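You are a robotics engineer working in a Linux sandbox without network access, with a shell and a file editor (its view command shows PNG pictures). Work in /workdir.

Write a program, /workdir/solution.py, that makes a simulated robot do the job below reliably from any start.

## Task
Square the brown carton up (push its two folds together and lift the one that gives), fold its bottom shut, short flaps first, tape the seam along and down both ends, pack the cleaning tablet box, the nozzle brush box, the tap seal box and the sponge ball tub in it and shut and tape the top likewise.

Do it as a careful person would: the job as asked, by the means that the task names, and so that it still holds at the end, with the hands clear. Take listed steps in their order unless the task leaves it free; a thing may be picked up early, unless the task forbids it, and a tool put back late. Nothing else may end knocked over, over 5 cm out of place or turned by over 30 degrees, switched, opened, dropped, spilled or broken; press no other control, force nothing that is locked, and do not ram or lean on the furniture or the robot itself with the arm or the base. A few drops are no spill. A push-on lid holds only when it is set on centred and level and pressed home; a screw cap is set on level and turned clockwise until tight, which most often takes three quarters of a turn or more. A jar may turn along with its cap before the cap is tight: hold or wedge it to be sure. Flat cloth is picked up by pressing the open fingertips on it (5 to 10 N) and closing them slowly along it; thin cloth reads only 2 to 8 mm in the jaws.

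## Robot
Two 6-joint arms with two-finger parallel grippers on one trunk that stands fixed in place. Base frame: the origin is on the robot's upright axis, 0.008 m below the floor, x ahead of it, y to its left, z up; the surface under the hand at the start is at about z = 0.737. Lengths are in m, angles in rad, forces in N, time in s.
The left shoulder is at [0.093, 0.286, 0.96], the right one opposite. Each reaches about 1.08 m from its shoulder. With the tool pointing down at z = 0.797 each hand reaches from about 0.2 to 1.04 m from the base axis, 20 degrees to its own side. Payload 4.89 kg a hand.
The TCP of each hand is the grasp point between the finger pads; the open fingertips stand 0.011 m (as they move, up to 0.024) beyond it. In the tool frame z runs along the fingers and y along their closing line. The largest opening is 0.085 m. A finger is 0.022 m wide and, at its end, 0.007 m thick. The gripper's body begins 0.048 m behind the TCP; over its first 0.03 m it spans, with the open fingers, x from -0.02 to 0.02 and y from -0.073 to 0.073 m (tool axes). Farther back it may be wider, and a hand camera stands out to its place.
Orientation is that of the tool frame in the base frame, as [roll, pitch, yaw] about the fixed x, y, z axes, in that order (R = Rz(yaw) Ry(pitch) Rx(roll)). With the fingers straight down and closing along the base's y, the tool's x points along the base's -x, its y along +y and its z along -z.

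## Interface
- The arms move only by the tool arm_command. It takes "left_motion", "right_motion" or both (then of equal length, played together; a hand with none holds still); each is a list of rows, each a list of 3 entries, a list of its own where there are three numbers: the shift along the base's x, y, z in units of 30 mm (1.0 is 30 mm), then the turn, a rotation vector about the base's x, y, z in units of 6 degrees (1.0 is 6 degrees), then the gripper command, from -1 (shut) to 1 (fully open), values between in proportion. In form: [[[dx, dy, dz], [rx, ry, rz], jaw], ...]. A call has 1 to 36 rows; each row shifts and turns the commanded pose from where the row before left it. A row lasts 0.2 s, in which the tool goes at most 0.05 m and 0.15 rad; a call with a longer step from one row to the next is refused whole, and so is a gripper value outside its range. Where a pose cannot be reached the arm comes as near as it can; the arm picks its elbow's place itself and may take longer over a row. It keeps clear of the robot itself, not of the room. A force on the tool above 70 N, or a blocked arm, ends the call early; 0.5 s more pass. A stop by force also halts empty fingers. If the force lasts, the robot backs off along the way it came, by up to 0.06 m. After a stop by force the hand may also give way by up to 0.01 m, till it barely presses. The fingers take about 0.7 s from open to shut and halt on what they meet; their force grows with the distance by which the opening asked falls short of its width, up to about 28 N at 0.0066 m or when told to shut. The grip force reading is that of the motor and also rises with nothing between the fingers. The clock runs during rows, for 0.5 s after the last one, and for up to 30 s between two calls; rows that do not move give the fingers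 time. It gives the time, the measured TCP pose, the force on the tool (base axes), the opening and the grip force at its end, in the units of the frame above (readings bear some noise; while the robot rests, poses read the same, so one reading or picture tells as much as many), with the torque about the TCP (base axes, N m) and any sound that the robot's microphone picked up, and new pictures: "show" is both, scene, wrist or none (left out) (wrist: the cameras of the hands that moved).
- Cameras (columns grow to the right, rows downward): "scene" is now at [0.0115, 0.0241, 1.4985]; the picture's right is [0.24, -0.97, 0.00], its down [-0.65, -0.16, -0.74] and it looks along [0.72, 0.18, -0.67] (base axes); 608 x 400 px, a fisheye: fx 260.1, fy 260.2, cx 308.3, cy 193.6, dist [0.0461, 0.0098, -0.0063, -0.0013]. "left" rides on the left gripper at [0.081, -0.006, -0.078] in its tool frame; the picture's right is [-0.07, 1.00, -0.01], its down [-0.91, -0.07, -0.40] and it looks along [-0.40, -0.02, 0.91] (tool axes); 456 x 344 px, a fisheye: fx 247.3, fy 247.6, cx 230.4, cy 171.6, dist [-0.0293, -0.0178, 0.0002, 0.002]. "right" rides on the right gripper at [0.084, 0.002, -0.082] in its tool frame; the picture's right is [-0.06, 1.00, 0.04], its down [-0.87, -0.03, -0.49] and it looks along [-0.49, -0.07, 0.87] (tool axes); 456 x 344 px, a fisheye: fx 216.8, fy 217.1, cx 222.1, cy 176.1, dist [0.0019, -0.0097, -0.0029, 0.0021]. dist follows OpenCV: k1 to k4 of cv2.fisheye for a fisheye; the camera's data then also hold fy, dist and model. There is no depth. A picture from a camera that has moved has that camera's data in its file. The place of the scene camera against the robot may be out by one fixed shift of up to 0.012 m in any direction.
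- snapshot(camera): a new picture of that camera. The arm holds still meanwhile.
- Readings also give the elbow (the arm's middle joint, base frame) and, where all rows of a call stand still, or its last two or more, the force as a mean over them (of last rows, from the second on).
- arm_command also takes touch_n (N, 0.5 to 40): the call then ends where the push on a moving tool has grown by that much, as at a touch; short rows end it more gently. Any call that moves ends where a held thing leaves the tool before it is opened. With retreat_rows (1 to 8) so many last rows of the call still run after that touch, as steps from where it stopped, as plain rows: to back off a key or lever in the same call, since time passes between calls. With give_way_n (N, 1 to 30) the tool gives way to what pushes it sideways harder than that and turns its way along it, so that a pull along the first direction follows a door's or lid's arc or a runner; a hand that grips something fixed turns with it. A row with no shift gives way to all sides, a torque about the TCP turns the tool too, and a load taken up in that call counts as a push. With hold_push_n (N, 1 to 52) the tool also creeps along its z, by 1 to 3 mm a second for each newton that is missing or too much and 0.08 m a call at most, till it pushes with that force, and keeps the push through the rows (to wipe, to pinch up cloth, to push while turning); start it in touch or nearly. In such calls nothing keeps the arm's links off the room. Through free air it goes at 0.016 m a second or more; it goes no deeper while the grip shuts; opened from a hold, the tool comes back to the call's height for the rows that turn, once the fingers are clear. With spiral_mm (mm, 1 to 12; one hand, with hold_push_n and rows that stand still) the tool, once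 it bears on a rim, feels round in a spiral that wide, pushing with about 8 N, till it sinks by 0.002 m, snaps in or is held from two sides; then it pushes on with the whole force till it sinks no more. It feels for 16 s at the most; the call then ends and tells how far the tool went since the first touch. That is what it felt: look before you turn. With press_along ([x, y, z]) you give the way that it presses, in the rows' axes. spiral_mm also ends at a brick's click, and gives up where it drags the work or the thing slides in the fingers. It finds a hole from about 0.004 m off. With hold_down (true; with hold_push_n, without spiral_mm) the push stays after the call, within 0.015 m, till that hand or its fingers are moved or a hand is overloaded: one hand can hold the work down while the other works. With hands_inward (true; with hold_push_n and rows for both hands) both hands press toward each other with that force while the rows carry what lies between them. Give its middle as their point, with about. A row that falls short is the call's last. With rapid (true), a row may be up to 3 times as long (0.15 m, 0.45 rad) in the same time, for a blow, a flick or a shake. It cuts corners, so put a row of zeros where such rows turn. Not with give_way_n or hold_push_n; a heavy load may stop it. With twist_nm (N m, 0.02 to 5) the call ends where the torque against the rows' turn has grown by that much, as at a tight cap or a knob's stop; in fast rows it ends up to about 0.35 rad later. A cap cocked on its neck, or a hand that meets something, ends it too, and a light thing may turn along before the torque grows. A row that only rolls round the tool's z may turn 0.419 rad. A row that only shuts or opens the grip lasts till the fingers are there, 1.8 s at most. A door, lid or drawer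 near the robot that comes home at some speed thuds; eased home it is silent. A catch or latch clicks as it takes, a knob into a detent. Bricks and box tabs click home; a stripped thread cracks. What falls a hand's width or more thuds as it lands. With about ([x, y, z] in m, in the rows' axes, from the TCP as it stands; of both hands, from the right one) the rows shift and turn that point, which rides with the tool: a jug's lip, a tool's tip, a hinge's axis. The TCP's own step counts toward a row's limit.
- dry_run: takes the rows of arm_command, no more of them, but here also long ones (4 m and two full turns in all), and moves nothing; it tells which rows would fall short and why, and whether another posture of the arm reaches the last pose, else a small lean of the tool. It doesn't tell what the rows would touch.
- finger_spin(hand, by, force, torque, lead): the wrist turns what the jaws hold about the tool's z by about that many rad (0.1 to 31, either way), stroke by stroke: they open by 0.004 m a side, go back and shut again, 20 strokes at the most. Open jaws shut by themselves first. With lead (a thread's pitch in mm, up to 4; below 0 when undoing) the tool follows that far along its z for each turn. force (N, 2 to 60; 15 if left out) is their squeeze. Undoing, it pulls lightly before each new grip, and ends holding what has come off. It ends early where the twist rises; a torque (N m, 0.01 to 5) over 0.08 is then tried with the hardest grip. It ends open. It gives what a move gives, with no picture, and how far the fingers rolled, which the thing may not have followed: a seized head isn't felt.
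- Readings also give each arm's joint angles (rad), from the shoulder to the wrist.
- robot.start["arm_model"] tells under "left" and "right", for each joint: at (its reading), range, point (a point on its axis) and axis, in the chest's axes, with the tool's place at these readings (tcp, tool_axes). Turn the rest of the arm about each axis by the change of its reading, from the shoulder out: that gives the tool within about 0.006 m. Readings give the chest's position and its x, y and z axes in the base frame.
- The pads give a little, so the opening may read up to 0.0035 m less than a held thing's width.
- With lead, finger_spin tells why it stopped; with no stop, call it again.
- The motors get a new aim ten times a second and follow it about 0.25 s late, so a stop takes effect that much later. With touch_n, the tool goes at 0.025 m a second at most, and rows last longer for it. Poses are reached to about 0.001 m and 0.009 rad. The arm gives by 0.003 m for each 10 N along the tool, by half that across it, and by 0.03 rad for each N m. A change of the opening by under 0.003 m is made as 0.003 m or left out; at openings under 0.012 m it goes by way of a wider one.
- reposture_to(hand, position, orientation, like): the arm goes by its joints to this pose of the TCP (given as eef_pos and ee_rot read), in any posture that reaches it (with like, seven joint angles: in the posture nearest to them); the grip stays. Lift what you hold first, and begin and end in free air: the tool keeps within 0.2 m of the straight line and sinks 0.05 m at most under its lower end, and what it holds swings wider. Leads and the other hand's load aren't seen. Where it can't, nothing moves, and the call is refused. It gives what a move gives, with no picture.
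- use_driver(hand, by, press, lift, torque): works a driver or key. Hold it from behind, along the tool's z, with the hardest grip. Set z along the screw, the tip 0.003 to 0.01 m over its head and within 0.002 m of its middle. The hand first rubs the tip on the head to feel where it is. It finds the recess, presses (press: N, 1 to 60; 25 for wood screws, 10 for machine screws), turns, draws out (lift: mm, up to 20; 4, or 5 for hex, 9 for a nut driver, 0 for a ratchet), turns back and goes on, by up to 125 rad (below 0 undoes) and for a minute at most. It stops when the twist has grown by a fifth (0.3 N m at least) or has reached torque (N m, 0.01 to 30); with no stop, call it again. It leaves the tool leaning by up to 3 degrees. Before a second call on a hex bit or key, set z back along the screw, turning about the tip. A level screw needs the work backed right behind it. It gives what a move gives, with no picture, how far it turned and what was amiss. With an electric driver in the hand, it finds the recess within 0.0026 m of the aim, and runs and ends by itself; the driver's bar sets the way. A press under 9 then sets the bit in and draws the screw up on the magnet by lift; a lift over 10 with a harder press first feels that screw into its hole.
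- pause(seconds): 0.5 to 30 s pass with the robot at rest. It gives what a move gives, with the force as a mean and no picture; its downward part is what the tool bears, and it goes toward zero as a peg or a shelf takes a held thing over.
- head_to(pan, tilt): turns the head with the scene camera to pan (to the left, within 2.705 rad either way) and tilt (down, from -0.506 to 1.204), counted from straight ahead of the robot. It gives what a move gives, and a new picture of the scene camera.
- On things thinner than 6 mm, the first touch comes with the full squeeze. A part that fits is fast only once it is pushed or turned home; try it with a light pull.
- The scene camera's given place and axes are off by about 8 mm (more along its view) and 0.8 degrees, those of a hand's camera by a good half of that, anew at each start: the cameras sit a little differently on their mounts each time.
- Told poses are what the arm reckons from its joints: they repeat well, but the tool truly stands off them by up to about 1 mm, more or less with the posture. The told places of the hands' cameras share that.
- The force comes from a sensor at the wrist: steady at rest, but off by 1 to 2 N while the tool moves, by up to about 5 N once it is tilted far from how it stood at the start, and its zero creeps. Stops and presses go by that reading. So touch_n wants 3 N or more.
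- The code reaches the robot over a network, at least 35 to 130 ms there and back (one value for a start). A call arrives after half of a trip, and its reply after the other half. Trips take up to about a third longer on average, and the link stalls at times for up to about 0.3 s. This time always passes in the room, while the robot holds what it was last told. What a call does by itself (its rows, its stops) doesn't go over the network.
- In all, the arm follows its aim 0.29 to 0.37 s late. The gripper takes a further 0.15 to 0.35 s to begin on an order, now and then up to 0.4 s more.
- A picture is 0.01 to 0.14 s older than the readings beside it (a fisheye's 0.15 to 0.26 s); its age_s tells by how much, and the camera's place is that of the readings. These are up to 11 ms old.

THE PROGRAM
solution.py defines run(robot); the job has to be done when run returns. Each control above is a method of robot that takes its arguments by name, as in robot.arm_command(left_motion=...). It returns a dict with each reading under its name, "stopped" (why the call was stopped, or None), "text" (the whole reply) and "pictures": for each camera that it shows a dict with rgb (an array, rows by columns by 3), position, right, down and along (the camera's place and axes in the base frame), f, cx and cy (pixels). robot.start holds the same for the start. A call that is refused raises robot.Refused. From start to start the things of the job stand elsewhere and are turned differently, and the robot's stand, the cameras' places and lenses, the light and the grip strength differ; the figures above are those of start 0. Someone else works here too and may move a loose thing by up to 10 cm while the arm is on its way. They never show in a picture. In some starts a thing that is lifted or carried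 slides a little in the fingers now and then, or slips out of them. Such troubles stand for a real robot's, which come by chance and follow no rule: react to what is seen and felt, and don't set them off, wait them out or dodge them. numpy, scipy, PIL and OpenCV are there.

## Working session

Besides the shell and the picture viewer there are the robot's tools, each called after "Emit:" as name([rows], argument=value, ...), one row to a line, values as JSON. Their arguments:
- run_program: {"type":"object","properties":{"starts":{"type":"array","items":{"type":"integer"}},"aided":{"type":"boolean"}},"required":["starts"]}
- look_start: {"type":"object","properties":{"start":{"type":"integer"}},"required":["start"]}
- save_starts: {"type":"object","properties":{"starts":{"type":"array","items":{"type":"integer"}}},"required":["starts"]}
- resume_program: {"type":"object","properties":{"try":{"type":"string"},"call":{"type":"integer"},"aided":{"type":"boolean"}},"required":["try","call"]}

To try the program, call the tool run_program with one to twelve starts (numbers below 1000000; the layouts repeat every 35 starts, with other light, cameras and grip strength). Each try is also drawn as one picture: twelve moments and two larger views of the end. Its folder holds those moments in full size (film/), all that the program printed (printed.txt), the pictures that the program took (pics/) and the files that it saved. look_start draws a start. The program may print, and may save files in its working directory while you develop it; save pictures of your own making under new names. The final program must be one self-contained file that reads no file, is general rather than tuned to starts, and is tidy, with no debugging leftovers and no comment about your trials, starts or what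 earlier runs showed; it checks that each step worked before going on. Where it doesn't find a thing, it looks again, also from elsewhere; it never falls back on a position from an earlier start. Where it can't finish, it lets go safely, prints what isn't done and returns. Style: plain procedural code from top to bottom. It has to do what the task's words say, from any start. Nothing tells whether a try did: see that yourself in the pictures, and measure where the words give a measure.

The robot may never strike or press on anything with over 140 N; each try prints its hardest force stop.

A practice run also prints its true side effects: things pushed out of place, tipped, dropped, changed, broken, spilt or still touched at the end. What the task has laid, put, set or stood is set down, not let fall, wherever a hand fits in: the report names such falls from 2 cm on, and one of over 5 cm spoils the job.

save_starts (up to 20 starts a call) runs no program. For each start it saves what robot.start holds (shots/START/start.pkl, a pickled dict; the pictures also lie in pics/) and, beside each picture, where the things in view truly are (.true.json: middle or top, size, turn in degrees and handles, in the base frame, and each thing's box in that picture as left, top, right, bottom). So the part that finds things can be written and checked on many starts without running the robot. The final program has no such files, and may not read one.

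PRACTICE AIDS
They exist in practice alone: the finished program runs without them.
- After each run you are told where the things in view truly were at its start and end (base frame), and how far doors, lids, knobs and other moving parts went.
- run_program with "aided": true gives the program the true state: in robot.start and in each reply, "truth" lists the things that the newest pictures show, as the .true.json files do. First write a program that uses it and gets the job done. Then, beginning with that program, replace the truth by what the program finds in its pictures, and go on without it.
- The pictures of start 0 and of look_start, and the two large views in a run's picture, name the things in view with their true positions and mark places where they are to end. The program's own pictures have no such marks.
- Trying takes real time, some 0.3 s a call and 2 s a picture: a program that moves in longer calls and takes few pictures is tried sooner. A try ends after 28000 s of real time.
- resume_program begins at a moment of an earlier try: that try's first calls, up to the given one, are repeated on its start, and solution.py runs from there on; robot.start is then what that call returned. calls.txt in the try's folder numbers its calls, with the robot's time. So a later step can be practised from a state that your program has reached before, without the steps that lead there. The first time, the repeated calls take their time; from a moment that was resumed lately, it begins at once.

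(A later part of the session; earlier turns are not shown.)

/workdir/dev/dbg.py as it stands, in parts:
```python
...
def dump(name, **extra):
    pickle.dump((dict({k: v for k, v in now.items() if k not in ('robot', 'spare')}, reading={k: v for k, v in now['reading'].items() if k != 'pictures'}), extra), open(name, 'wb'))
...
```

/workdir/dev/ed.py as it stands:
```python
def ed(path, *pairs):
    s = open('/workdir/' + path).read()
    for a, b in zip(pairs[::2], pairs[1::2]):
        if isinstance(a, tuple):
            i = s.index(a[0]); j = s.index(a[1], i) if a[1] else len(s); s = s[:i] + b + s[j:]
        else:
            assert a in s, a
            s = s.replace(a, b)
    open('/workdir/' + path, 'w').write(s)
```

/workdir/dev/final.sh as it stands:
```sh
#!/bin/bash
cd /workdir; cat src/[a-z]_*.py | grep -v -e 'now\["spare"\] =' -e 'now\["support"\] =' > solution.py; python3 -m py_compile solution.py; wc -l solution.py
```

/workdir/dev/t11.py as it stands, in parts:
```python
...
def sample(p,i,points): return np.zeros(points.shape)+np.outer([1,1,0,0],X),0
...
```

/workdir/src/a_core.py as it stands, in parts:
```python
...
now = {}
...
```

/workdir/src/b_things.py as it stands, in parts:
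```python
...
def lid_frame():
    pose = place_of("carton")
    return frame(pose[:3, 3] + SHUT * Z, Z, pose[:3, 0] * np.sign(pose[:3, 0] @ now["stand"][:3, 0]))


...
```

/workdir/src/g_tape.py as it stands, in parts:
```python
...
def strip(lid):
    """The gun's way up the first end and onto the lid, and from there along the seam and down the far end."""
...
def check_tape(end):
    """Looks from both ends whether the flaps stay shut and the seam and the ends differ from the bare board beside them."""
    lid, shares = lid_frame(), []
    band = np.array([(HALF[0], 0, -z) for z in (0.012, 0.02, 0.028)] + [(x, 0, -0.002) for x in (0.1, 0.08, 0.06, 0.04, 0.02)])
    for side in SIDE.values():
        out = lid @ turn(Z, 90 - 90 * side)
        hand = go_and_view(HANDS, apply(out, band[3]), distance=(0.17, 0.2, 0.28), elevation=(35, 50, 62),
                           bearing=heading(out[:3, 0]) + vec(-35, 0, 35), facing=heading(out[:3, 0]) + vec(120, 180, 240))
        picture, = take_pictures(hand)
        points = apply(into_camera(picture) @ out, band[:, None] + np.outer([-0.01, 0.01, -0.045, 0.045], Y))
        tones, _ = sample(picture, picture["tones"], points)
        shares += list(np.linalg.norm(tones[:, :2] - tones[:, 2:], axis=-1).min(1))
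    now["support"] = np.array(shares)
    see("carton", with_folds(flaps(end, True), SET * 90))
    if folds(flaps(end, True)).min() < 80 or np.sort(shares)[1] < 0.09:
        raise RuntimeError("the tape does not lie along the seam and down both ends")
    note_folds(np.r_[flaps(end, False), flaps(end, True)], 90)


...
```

```bash
cd /workdir && export OMP_NUM_THREADS=1 OPENBLAS_NUM_THREADS=1 && python3 - <<'EOF'
exec(open('dev/ed.py').read())
ed('src/g_tape.py',
'''        tones, _ = sample(picture, picture["tones"], points)
        shares += list(np.linalg.norm(tones[:, :2] - tones[:, 2:], axis=-1).min(1))
    now["support"] = np.array(shares)
''','''        tones, _ = sample(picture, cv2.GaussianBlur(picture["tones"], (0, 0), 1.5), points)
        change = tones[:, :2] - tones[:, 2:]
        contrasts += list(np.maximum(change[..., 0] - change[..., 1], np.linalg.norm(change, axis=-1) / 3).min(1))
    now["support"] = np.array(contrasts)
''',
'lid, shares = lid_frame(), []', 'lid, contrasts = lid_frame(), []',
'np.sort(shares)[1] < 0.09', 'np.sort(contrasts)[1] < 0.04',
'''"""Looks from both ends whether the flaps stay shut and the seam and the ends differ from the bare board beside them."""''',
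'''"""Looks from both ends whether the flaps stay shut and the tape shows, redder or shinier than the board beside it."""''')
EOF
cat dev/t11.py; cat dev/sw.sh
```

```text
exec(open('/workdir/dev/fake.py').read())
import os
QUIET=float(os.environ.get('Q',.015)); STRICT=False
def see(name,*a): pass
def see_off_table(name,pose,hand): return pose
def close_on(name,hand,route,width): play({hand: arrive(name, {hand: route})[hand][:2]}); set_gaps(**{hand:width})
def still_held(): return True
def press(*a): return .002
def take_pictures(*c): return [dict(camera=k,told=np.eye(4),tones=0) for k in c]
def sample(p,i,points): return np.zeros(points.shape)+np.outer([1,1,0,0],X),0
def bear_on(f,grip,*a): return grip
def calibrate(*a): pass
def fit_table(*a): pass
def feel_table(): pass
Fake.head_to=lambda s,**k: dict(s.o)
def job(robot,T,s):
    global find_table,find,find_leaflet
    TT=true_things(T); now['things']={}
    def find_table(): now['table']=table_of(s)
    def find_leaflet(p):
        L=T.get('carton leaflet'); note('leaflet',shift(*L['centre'][:2],now['table'][2,3])@turn(Z,L['yaw']+90)@shift(-.098,0,0) if L else on_table(.47,.42,0))
    def find(name,p,*a):
        if name=='carton': note(name,flat_frame(s)@shift(.075,0,.0061))
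        else:
            if name in GOODS: now['shapes'][name]=TT[name][1][0][1]
            note(name,TT[name][0])
        return True
    for name,step in steps()[:int(os.environ.get('N',99))]: step()
sweep(job)
#!/bin/bash
cat "$@" | grep -v -e 'plan pack' -e 'plan plan' -e 'way .* 0.035' | sed -E 's/^( ?[0-9]+) .*\(([0-9]+s)\)/#\1/' | cut -c1-170 | awk '/^#/{printf "%s ", $0; next}{print ""; printf "%s", $0}'
```

```bash
cd /workdir && export OMP_NUM_THREADS=1 OPENBLAS_NUM_THREADS=1 && sed -i 's/tones=0) for k in c/tones=np.zeros((9,9,3))) for k in c/' dev/t11.py && (SEED=1 Q=.02 python3 dev/t11.py 22 8 3 0 18 33 13 17 11 12 > /tmp/s1.log 2>&1 &) ; (SEED=2 Q=.02 python3 dev/t11.py 15 16 20 21 23 24 31 32 > /tmp/s2.log 2>&1 &) ; dev/final.sh; awk 'length>120' solution.py | wc -l; awk 'length>130' solution.py | wc -l; awk 'length>130 {print FILENAME":"FNR": "length}' src/*.py; python3 -m pyflakes solution.py 2>&1 | head; python3 - <<'EOF'
import re,ast
s=open('/workdir/solution.py').read()
t=ast.parse(s)
names=[]
for n in t.body:
    if isinstance(n,ast.FunctionDef): names.append(n.name)
    elif isinstance(n,ast.Assign):
        for x in ast.walk(n):
            if isinstance(x,ast.Name) and isinstance(x.ctx,ast.Store): names.append(x.id)
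print([n for n in names if len(re.findall(r'\b%s\b'%n,s))<2])
EOF
```

```text
1962 solution.py
86
22
src/a_core.py:186: 131
src/b_things.py:41: 134
src/c_plan.py:70: 132
src/c_plan.py:145: 134
src/c_see.py:45: 134
src/c_see.py:118: 138
src/c_track.py:54: 132
src/c_view.py:17: 148
src/c_view.py:63: 135
src/c_view.py:67: 133
src/c_view.py:118: 134
src/d_carry.py:157: 133
src/e_turn.py:29: 132
src/e_turn.py:33: 131
src/e_turn.py:43: 139
src/e_turn.py:112: 132
src/f_fold.py:103: 133
src/g_tape.py:25: 135
src/g_tape.py:34: 131
src/g_tape.py:57: 138
src/g_tape.py:115: 131
src/i_pack.py:57: 134
python3.13: No module named pyflakes
['run']
```

```bash
cd /workdir && cat > dev/wrap.py <<'EOF'
import sys, ast, io, tokenize, glob
W = 120
def wrap_once(src, skip):
    lines = src.split('\n')
    toks = list(tokenize.generate_tokens(io.StringIO(src).readline))
    for n, line in enumerate(lines, 1):
        if len(line) <= W or line in skip: continue
        stack = []; cands = []; prev = None; fdepth = 0
        for t in toks:
            if t.start[0] > n: break
            name = tokenize.tok_name[t.type]
            if t.start[0] == n and stack and prev is not None and prev.start[0] == n and not fdepth:
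                kind = None
                if prev.string == ',' and prev.type == tokenize.OP: kind = 1
                if t.string in ('for', 'if', 'and', 'or', 'else') and t.type == tokenize.NAME: kind = 0
                elif t.type == tokenize.OP and t.string in ('+', '-', '@', '*', '&', '|') and (prev.type != tokenize.OP or prev.string in ')]'): kind = 2 if t.string in '+-&|' else 2.5
                if kind is not None:
                    ind = stack[-1] + 1; a = line[:t.start[1]].rstrip(); b = ' ' * ind + line[t.start[1]:]
                    if len(a) <= W and len(b) <= W and len(a.strip()) > 18:
                        cands.append((len(stack) * 4 + kind + abs(len(a) - len(b)) / 70, a, b, t.start[1]))
            if name == 'FSTRING_START': fdepth += 1
            if name == 'FSTRING_END': fdepth -= 1
            if t.type == tokenize.OP and t.string in '([{': stack.append(t.start[1])
            if t.type == tokenize.OP and t.string in ')]}': stack.pop()
            prev = t
        cands = [c for c in cands if not any(s > c[3] for s in stack if line[s:s+1] in '([{' and line[s:s+1])]
        if not cands: skip.add(line); continue
        _, a, b, _ = min(cands)
        lines[n - 1:n] = [a, b]
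        print(a); print(b); print()
        return '\n'.join(lines)
    return None
for f in sorted(glob.glob('src/*.py')):
    s0 = s = open(f).read(); skip = set()
    while (r := wrap_once(s, skip)): s = r
    assert ast.dump(ast.parse(s)) == ast.dump(ast.parse(s0))
    for l in skip: print('SKIP', f, l)
    if len(sys.argv) > 1: open(f, 'w').write(s)
EOF
python3 dev/wrap.py
```

```text
    return points @ np.swapaxes(pose[..., :3, :3], -1, -2) + (pose[..., None, :3, 3]
                                                              if points.ndim > 1 else pose[..., :3, 3])

    rods = [(0.86 * ARM_FOOT + 0.14 * elbow + 0.145 * inward,
             0.17 * ARM_FOOT + 0.83 * elbow + 0.145 * inward, 0.063, 6),

    now.update({"robot": robot, "reading": robot.start, "aim": {},
                "gap": {}, "load": dict.fromkeys(HANDS), "held": None,

    now["shapes"] = {"carton": vec(2, *[0] * 8), "gun": vec(), "leaflet": vec(),
                     **{name: vec(*SIZES[name]) / 2 for name in GOODS}}

SKIP src/a_core.py     """Moves the hands through their poses (speed in m/s, spin in rad/s). Returns whether a touch that was asked for ended it."""
BOXES = {"gun": np.array([[(-0.018, -0.045, -0.029), (0.09, 0.063, 0.029)],
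                          [(0.05, -0.063, -0.029), (0.154, -0.01, 0.029)],

SIZES = {SEALS: (0.064, 0.048, 0.026), TABLETS: (0.096, 0.052, 0.032),
         TUB: (0.049, 0.049, 0.036), BRUSHES: (0.124, 0.036, 0.026)}

    walls = (shift(np.array([-LENGTH / 2 * X, LENGTH / 2 * X, -slant, slant]))
             @ turn(Y, vec(-angles[0], 180 - angles[0], 180, 0))

    hinges = [walls @ turn(Z, 90 - 90 * end) @ shift(half * Y) @ turn(X, -angles[flaps(end, False)[0]:][:4])
              for end in (BOTTOM, TOP)]

    return np.concatenate([walls, *hinges]), np.concatenate([-half, -wide,
                                                             -wide]), np.concatenate([half, *[wide + FLAP * Y] * 2])

SKIP src/b_things.py     """Where two opposite flaps are among the carton's folds: the angle between its walls, then how far each flap is shut."""
    return [(pose, *box) for name, (pose, boxes) in now["things"].items()
            if (name in now["left out"]) == left_out for box in boxes]

        spare = np.vstack([rating(**dict(zip(ranges, batch.T[..., None])))
                           for batch in np.array_split(tries, 1 + len(tries) // 100)])

        return tries, short.max(1) + short.mean(1) + 0.003 * (((tries - liked) / (high
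                                                                                  - low)) ** 2).sum(1), spare.min(1)

        target = branch[-1] + (target - branch[-1]) * min(1,
                                                          chance.uniform(0.3, 1) / np.linalg.norm(target - branch[-1]))

                chain = [p for a, b in zip(chain, chain[1:])
                         for p in (a, (a + b) / 2)] + [goal] if len(chain) < 6 else chain

        return ball_distance(body_balls(hand, goals[hand][None], joints, now["gap"][hand]),
                             standing_balls(other(hand))).min()

    pixels = points[..., :2] * (bent / radius)[..., None] * (picture["f"], picture["fy"]) + (picture["cx"],
                                                                                             picture["cy"])

    return pixels.astype(np.float32), ((pixels > 1) & (pixels < size - 2)).all(-1) & (bent * picture["f"] < 0.485
                                                                                      * size[0])

    hidden = (distance ** 2
              - along ** 2 < radii ** 2) & (along > 0.05) & (along - radii < np.linalg.norm(points, axis=-1)[..., None])

EDGE_POINTS = 2 * np.array([np.roll([(0.5 + 0.618 * rank) % 1, a, b], axis)
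                            for axis, a, b, rank in np.ndindex(3, 2, 2, 24)]) - 1

    return ((nudged - points)
            * across).sum(-1).T / pixel, pixel[:, 0], 0.4 + 0.6 * np.abs(table_side), places[nearest], clearness

        clues = [edge_clues(picture, np.array([as_seen(v * spreads, picture) for v in values + nudges]), scenery)
                 for picture in pictures]

            steps += np.linalg.solve(((agreement * trust)[:, None] * slopes.T) @ slopes + np.eye(count),
                                     pull[..., None])[..., 0]

SKIP src/c_see.py     """What an image made from the picture shows at a 2D array of points in the camera's frame, and which of them it shows."""
SKIP src/c_see.py     """Finds the values, each about its spread from zero at the most, for which a model's edges lie on those in the pictures.
SKIP src/c_see.py     For each: its block, its place on the cube, the direction across the edge, and on which side (1, -1 or 0) the table shows,
COLOURS = {"grey": (0.02, 0.01), "olive": (-0.02, 0.27), "brown": (0.16, 0.22),
           "orange": (0.42, 0.45), "yellow": (0.1, 0.58),

                          + [pose @ model_of(thing, now["shapes"][thing])
                             for thing, pose in poses.items() if thing != name])

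    pose[2, 3] += now["table"][2, 3] - (pose[2, 3] - GUN_HEIGHT if name == "gun"
                                        else corners(pose @ model)[..., 2].min())

        spreads = np.r_[0.012, 0.012, 0 if name == TUB else 6, [0.04] * (1 + (name == TUB))
                        if name in GOODS else 0 * shape]

        values, support = fit(pictures, lambda v,
                              picture: into_camera(picture) @ varied(name, pose, shape, v)[2], spreads, scenery)

        cover = cv2.filter2D(evidence, -1, footprint / footprint.sum() - 0.5 * rim / rim.sum(),
                             borderType=cv2.BORDER_REPLICATE)

        now["robot"].head_to(pan=math.atan2(sight[1], sight[0]) + aside * (not found),
                             tilt=min(math.asin(-unit(sight)[2]), 1.1))

SKIP src/c_track.py     """Fits a thing from each guess at its pose and shape, and notes the best fit. Returns whether the pictures bear it out."""
SKIP src/c_track.py     """A thing that rests on the table, slid by three values and changed in shape by the others: its pose, shape and model."""
SKIP src/c_track.py     """Guesses at where a thing that rests in this way is: where its footprint best covers its colours, for a few headings."""
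            change, support = fit(pictures, lambda v, picture: as_seen(values + v, picture),
                                  spreads, room_model(now["table"] @ shift(0, 0, -0.03)))

        camera = shift(target) @ turn(Z, bearing) @ turn(Y, -90 - elevation) @ turn(Z, bearing
                                                                                    - facing) @ shift(0, 0, -distance)

        return fingertips_at(shift(apply(place_of("carton"), vec(0.02, 0, height)))
                             @ shift(0, 0, vec(0.06, 0.02, -0.025)), 0, 0, spin)

        poses = route(**choose("touch the carton", lambda spin: rate({"left": route(spin)[:, :2]}, now["gap"]),
                               spin=(-180, 0, 180)))

            go_and_view([hand], place_of("carton")[:3, 3],
                        distance=distance + vec(-0.05, 0, 0.05), elevation=(55, 65, 85),

        hand = go_and_view(HANDS, apply(now["table"], vec(x, y, 0)),
                           distance=(0.38 if name == "carton" else 0.25, 0.38, 0.5),

SKIP src/c_view.py     """Looks for a thing with the scene camera and a hand's: where its colours show, then all over the table. Returns the pictures."""
SKIP src/c_view.py     """Fits how these cameras sit on their mounts, together with the flat carton's place, its way round and its height."""
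    if not lies_near(place_of(name), expected, 0.02, 10) or not all(lies_near(aim(hand), aims[hand], 0.01, 5)
                                                                    for hand in HANDS):

        swing = np.linalg.norm(solve_joints(hand, taking[:, 0])[0] - solve_joints(hand, putting[:, 0])[0],
                               axis=1, keepdims=True)

        chosen, spare = search(lambda side,
                               **settings: rate_move(side, place_of(name), *grip_and_goal(**settings), gap),

    room = np.min([box_distance(apply(way, balls[:, :3]), *box) - balls[:, 3]
                   for box in loose_things() + furniture()[1:3]], (0, -1))

SKIP src/d_carry.py     """The hand with its fingertips at a point (a shift), its wrist leaning along x and y and its camera at spin from x."""
SKIP src/d_carry.py     """Looks at a thing that the hands have come to. Returns the small move from where it was thought to be to where it is."""
    clear = np.r_[100, [11.5] * 5, 9, np.interp(opening_up, [14, 45, 92, 102], [9, 4, 2, -3]),
                  [-1] * 4, 0, 0, 1, 4, 10, 60] / 1000

    left = stopping_hand(place, np.r_[angle[:20], 102, 102],
                         np.r_[push[:20], -0.02, -0.07], np.r_[0.09, [0] * 19, 0.01, 0.14])

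    return np.hstack([rate({"left": routes["left"][..., moments + [20, 21], :, :],
                            "right": routes["right"][:, moments + [19, 19]]}, gaps),

                      np.maximum(rate_move(side, place @ shift(0, 0, HALF[2]), *standing, 0.04) / 2 + 0.02,
                                 ROOM_NEEDED)])

        return np.hstack([rate_squaring(on_table(x, y, yaw), **settings),
                          room_along(sliding("carton", x, y, yaw), balls)])

        return {hand: dragging(way @ turn(Z, across), vec(0.105 * side, 0, height),
                               *(leans[hand + part] for part in LEANING))

        goal, _ = search(rate_place, x=(0.1, x, 0.3), y=(0.3, y, 0.52),
                         yaw=(-112, -90, -68), side=EITHER, **SQUARING, **BY_FLAP)

            chosen, spare = search(lambda **settings: rate_squaring(place, **settings),
                                   side=EITHER, **SQUARING, **BY_FLAP)

            handy, _ = search(rate_place, x=(0.1, x, 0.3), y=(0.3, y, 0.52),
                              yaw=yaw + vec(-40, 0, 40), side=EITHER, **BY_FLAP)

            poses[hand] = fingertips_at(point, side * lean, rock + np.minimum(tipped, 55),
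                                        90 - 90 * side * camera, 0.01)

        return rate(routes(**settings), now["gap"],
                    work=[(way @ turn(X, -tipped) @ clamped, *now["things"]["carton"][1][0])])

        chosen = choose("clamp the carton", rating,
                        **{hand + part: span for hand in HANDS for part, span in spans.items()})

SKIP src/e_turn.py     """Both hands clamp the carton by its ends and take the line between them along a way, tipping it by these angles."""
SKIP src/e_turn.py     """A grip on the front or back flap of one end of a carton with these folds, and its pose at the work place with that end up."""
SKIP src/e_turn.py     """Both hands come down (2 poses), push and lift (5), open the carton (13) and bend it too far (4); the right comes back (6)."""
SKIP src/e_turn.py     """Tips the carton off its flaps onto its side; once it is past its balance, the table turns it between the fingers."""
    ("_x0", (-15, 15, 35)), ("_x1", (-15, 15, 35)), ("_y0", (-20, 0, 20)), ("_y1", (-25, 0, 25)),
                                                                                     ("_spin", (-100, 0, 100)))}}

        return (fingertips_at(lid @ shift(0, side * aside, vec(0.1, 0.008 - depth, -depth)),
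                              0, side * lean, 90 * camera, OPEN),

        flared = lid @ shift(0, settings["swap"] * HALF[2],
                             0) @ turn(X, -23 * settings["swap"]), -HALF[0] * X, vec(HALF[0], 0, FLAP)

SKIP src/f_fold.py     """The right hand presses both short flaps on the goods while the left shuts a long one; then the left holds for the right."""
SKIP src/f_fold.py     The fingers sweep from the first angle to the other one. They slide toward the hinge, which presses the carton down."""
    onto = [(end + x, z, 90) for x, z in ((0.04, -TAIL), (0.001, -TAIL), (0.001, -0.008),
                                          (0.012, 0.003), (0.006, 0.013),

    along = [*[(x, z, pitch) for x, z,
               pitch in ((end - 0.05, 0.008, 90), (0.02, 0.008, 87), (-0.02, 0.008, 77), (-0.06, 0.0075, 63))],

             *[(-end - x, z, 42) for x, z in ((-0.008, 0.006), (0.003, 0.006), (0.012, 0.006),
                                              (0.018, -0.003), (0.005, -0.003),

    return (fingertips_at(lid @ shift(ahead_x, 0, -FINGERTIPS[0] * sin(ahead_lean)) @ turn(Z, ahead_spin),
                          ahead_lean, 0, 0, 0.07),

        return np.hstack([room] + [rate_taping(on_table(x, y, yaw, height + SHUT), gun_grip(), **settings)
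                                   for height in (SHUT, HALF[1])])

    band = np.array([(HALF[0], 0, -z) for z in (0.012, 0.02, 0.028)]
                    + [(x, 0, -0.002) for x in (0.1, 0.08, 0.06, 0.04, 0.02)])

                           bearing=heading(out[:3, 0]) + vec(-35, 0, 35),
                           facing=heading(out[:3, 0]) + vec(120, 180, 240))

    slide_carton(on_table(0.18, max(now["gun's place"][1] + 0.33, 0.42),
                          heading(now["stand"][:3, 0] @ now["table"][:3, :3])))

SKIP src/g_tape.py     """The right hand holds the flaps shut while the left one draws the tape up one end, along the seam and down the other."""
SKIP src/g_tape.py     """Presses the roller on a face of the carton (a frame with z out of it). Returns the grip on the gun that this touch tells."""
SKIP src/g_tape.py     """Looks from both ends whether the flaps stay shut and the tape shows, redder or shinier than the board beside it."""
SKIP src/g_tape.py     """The gun upright over the seam, its roller's axle at x and z, its handle raised by pitch from the drawing direction."""
        grips = [rate({hand: way[:, -1:] @ goods_grip(SEALS, half, spin, 4)[0] @ WAY_IN},
                      {hand: OPEN}).min(1, keepdims=True)

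        return np.hstack([rate_either(side, dragging(way, height * Z, **leans), 0),
                          room_along(way, balls), np.max(grips, 0) - 0.015])
```

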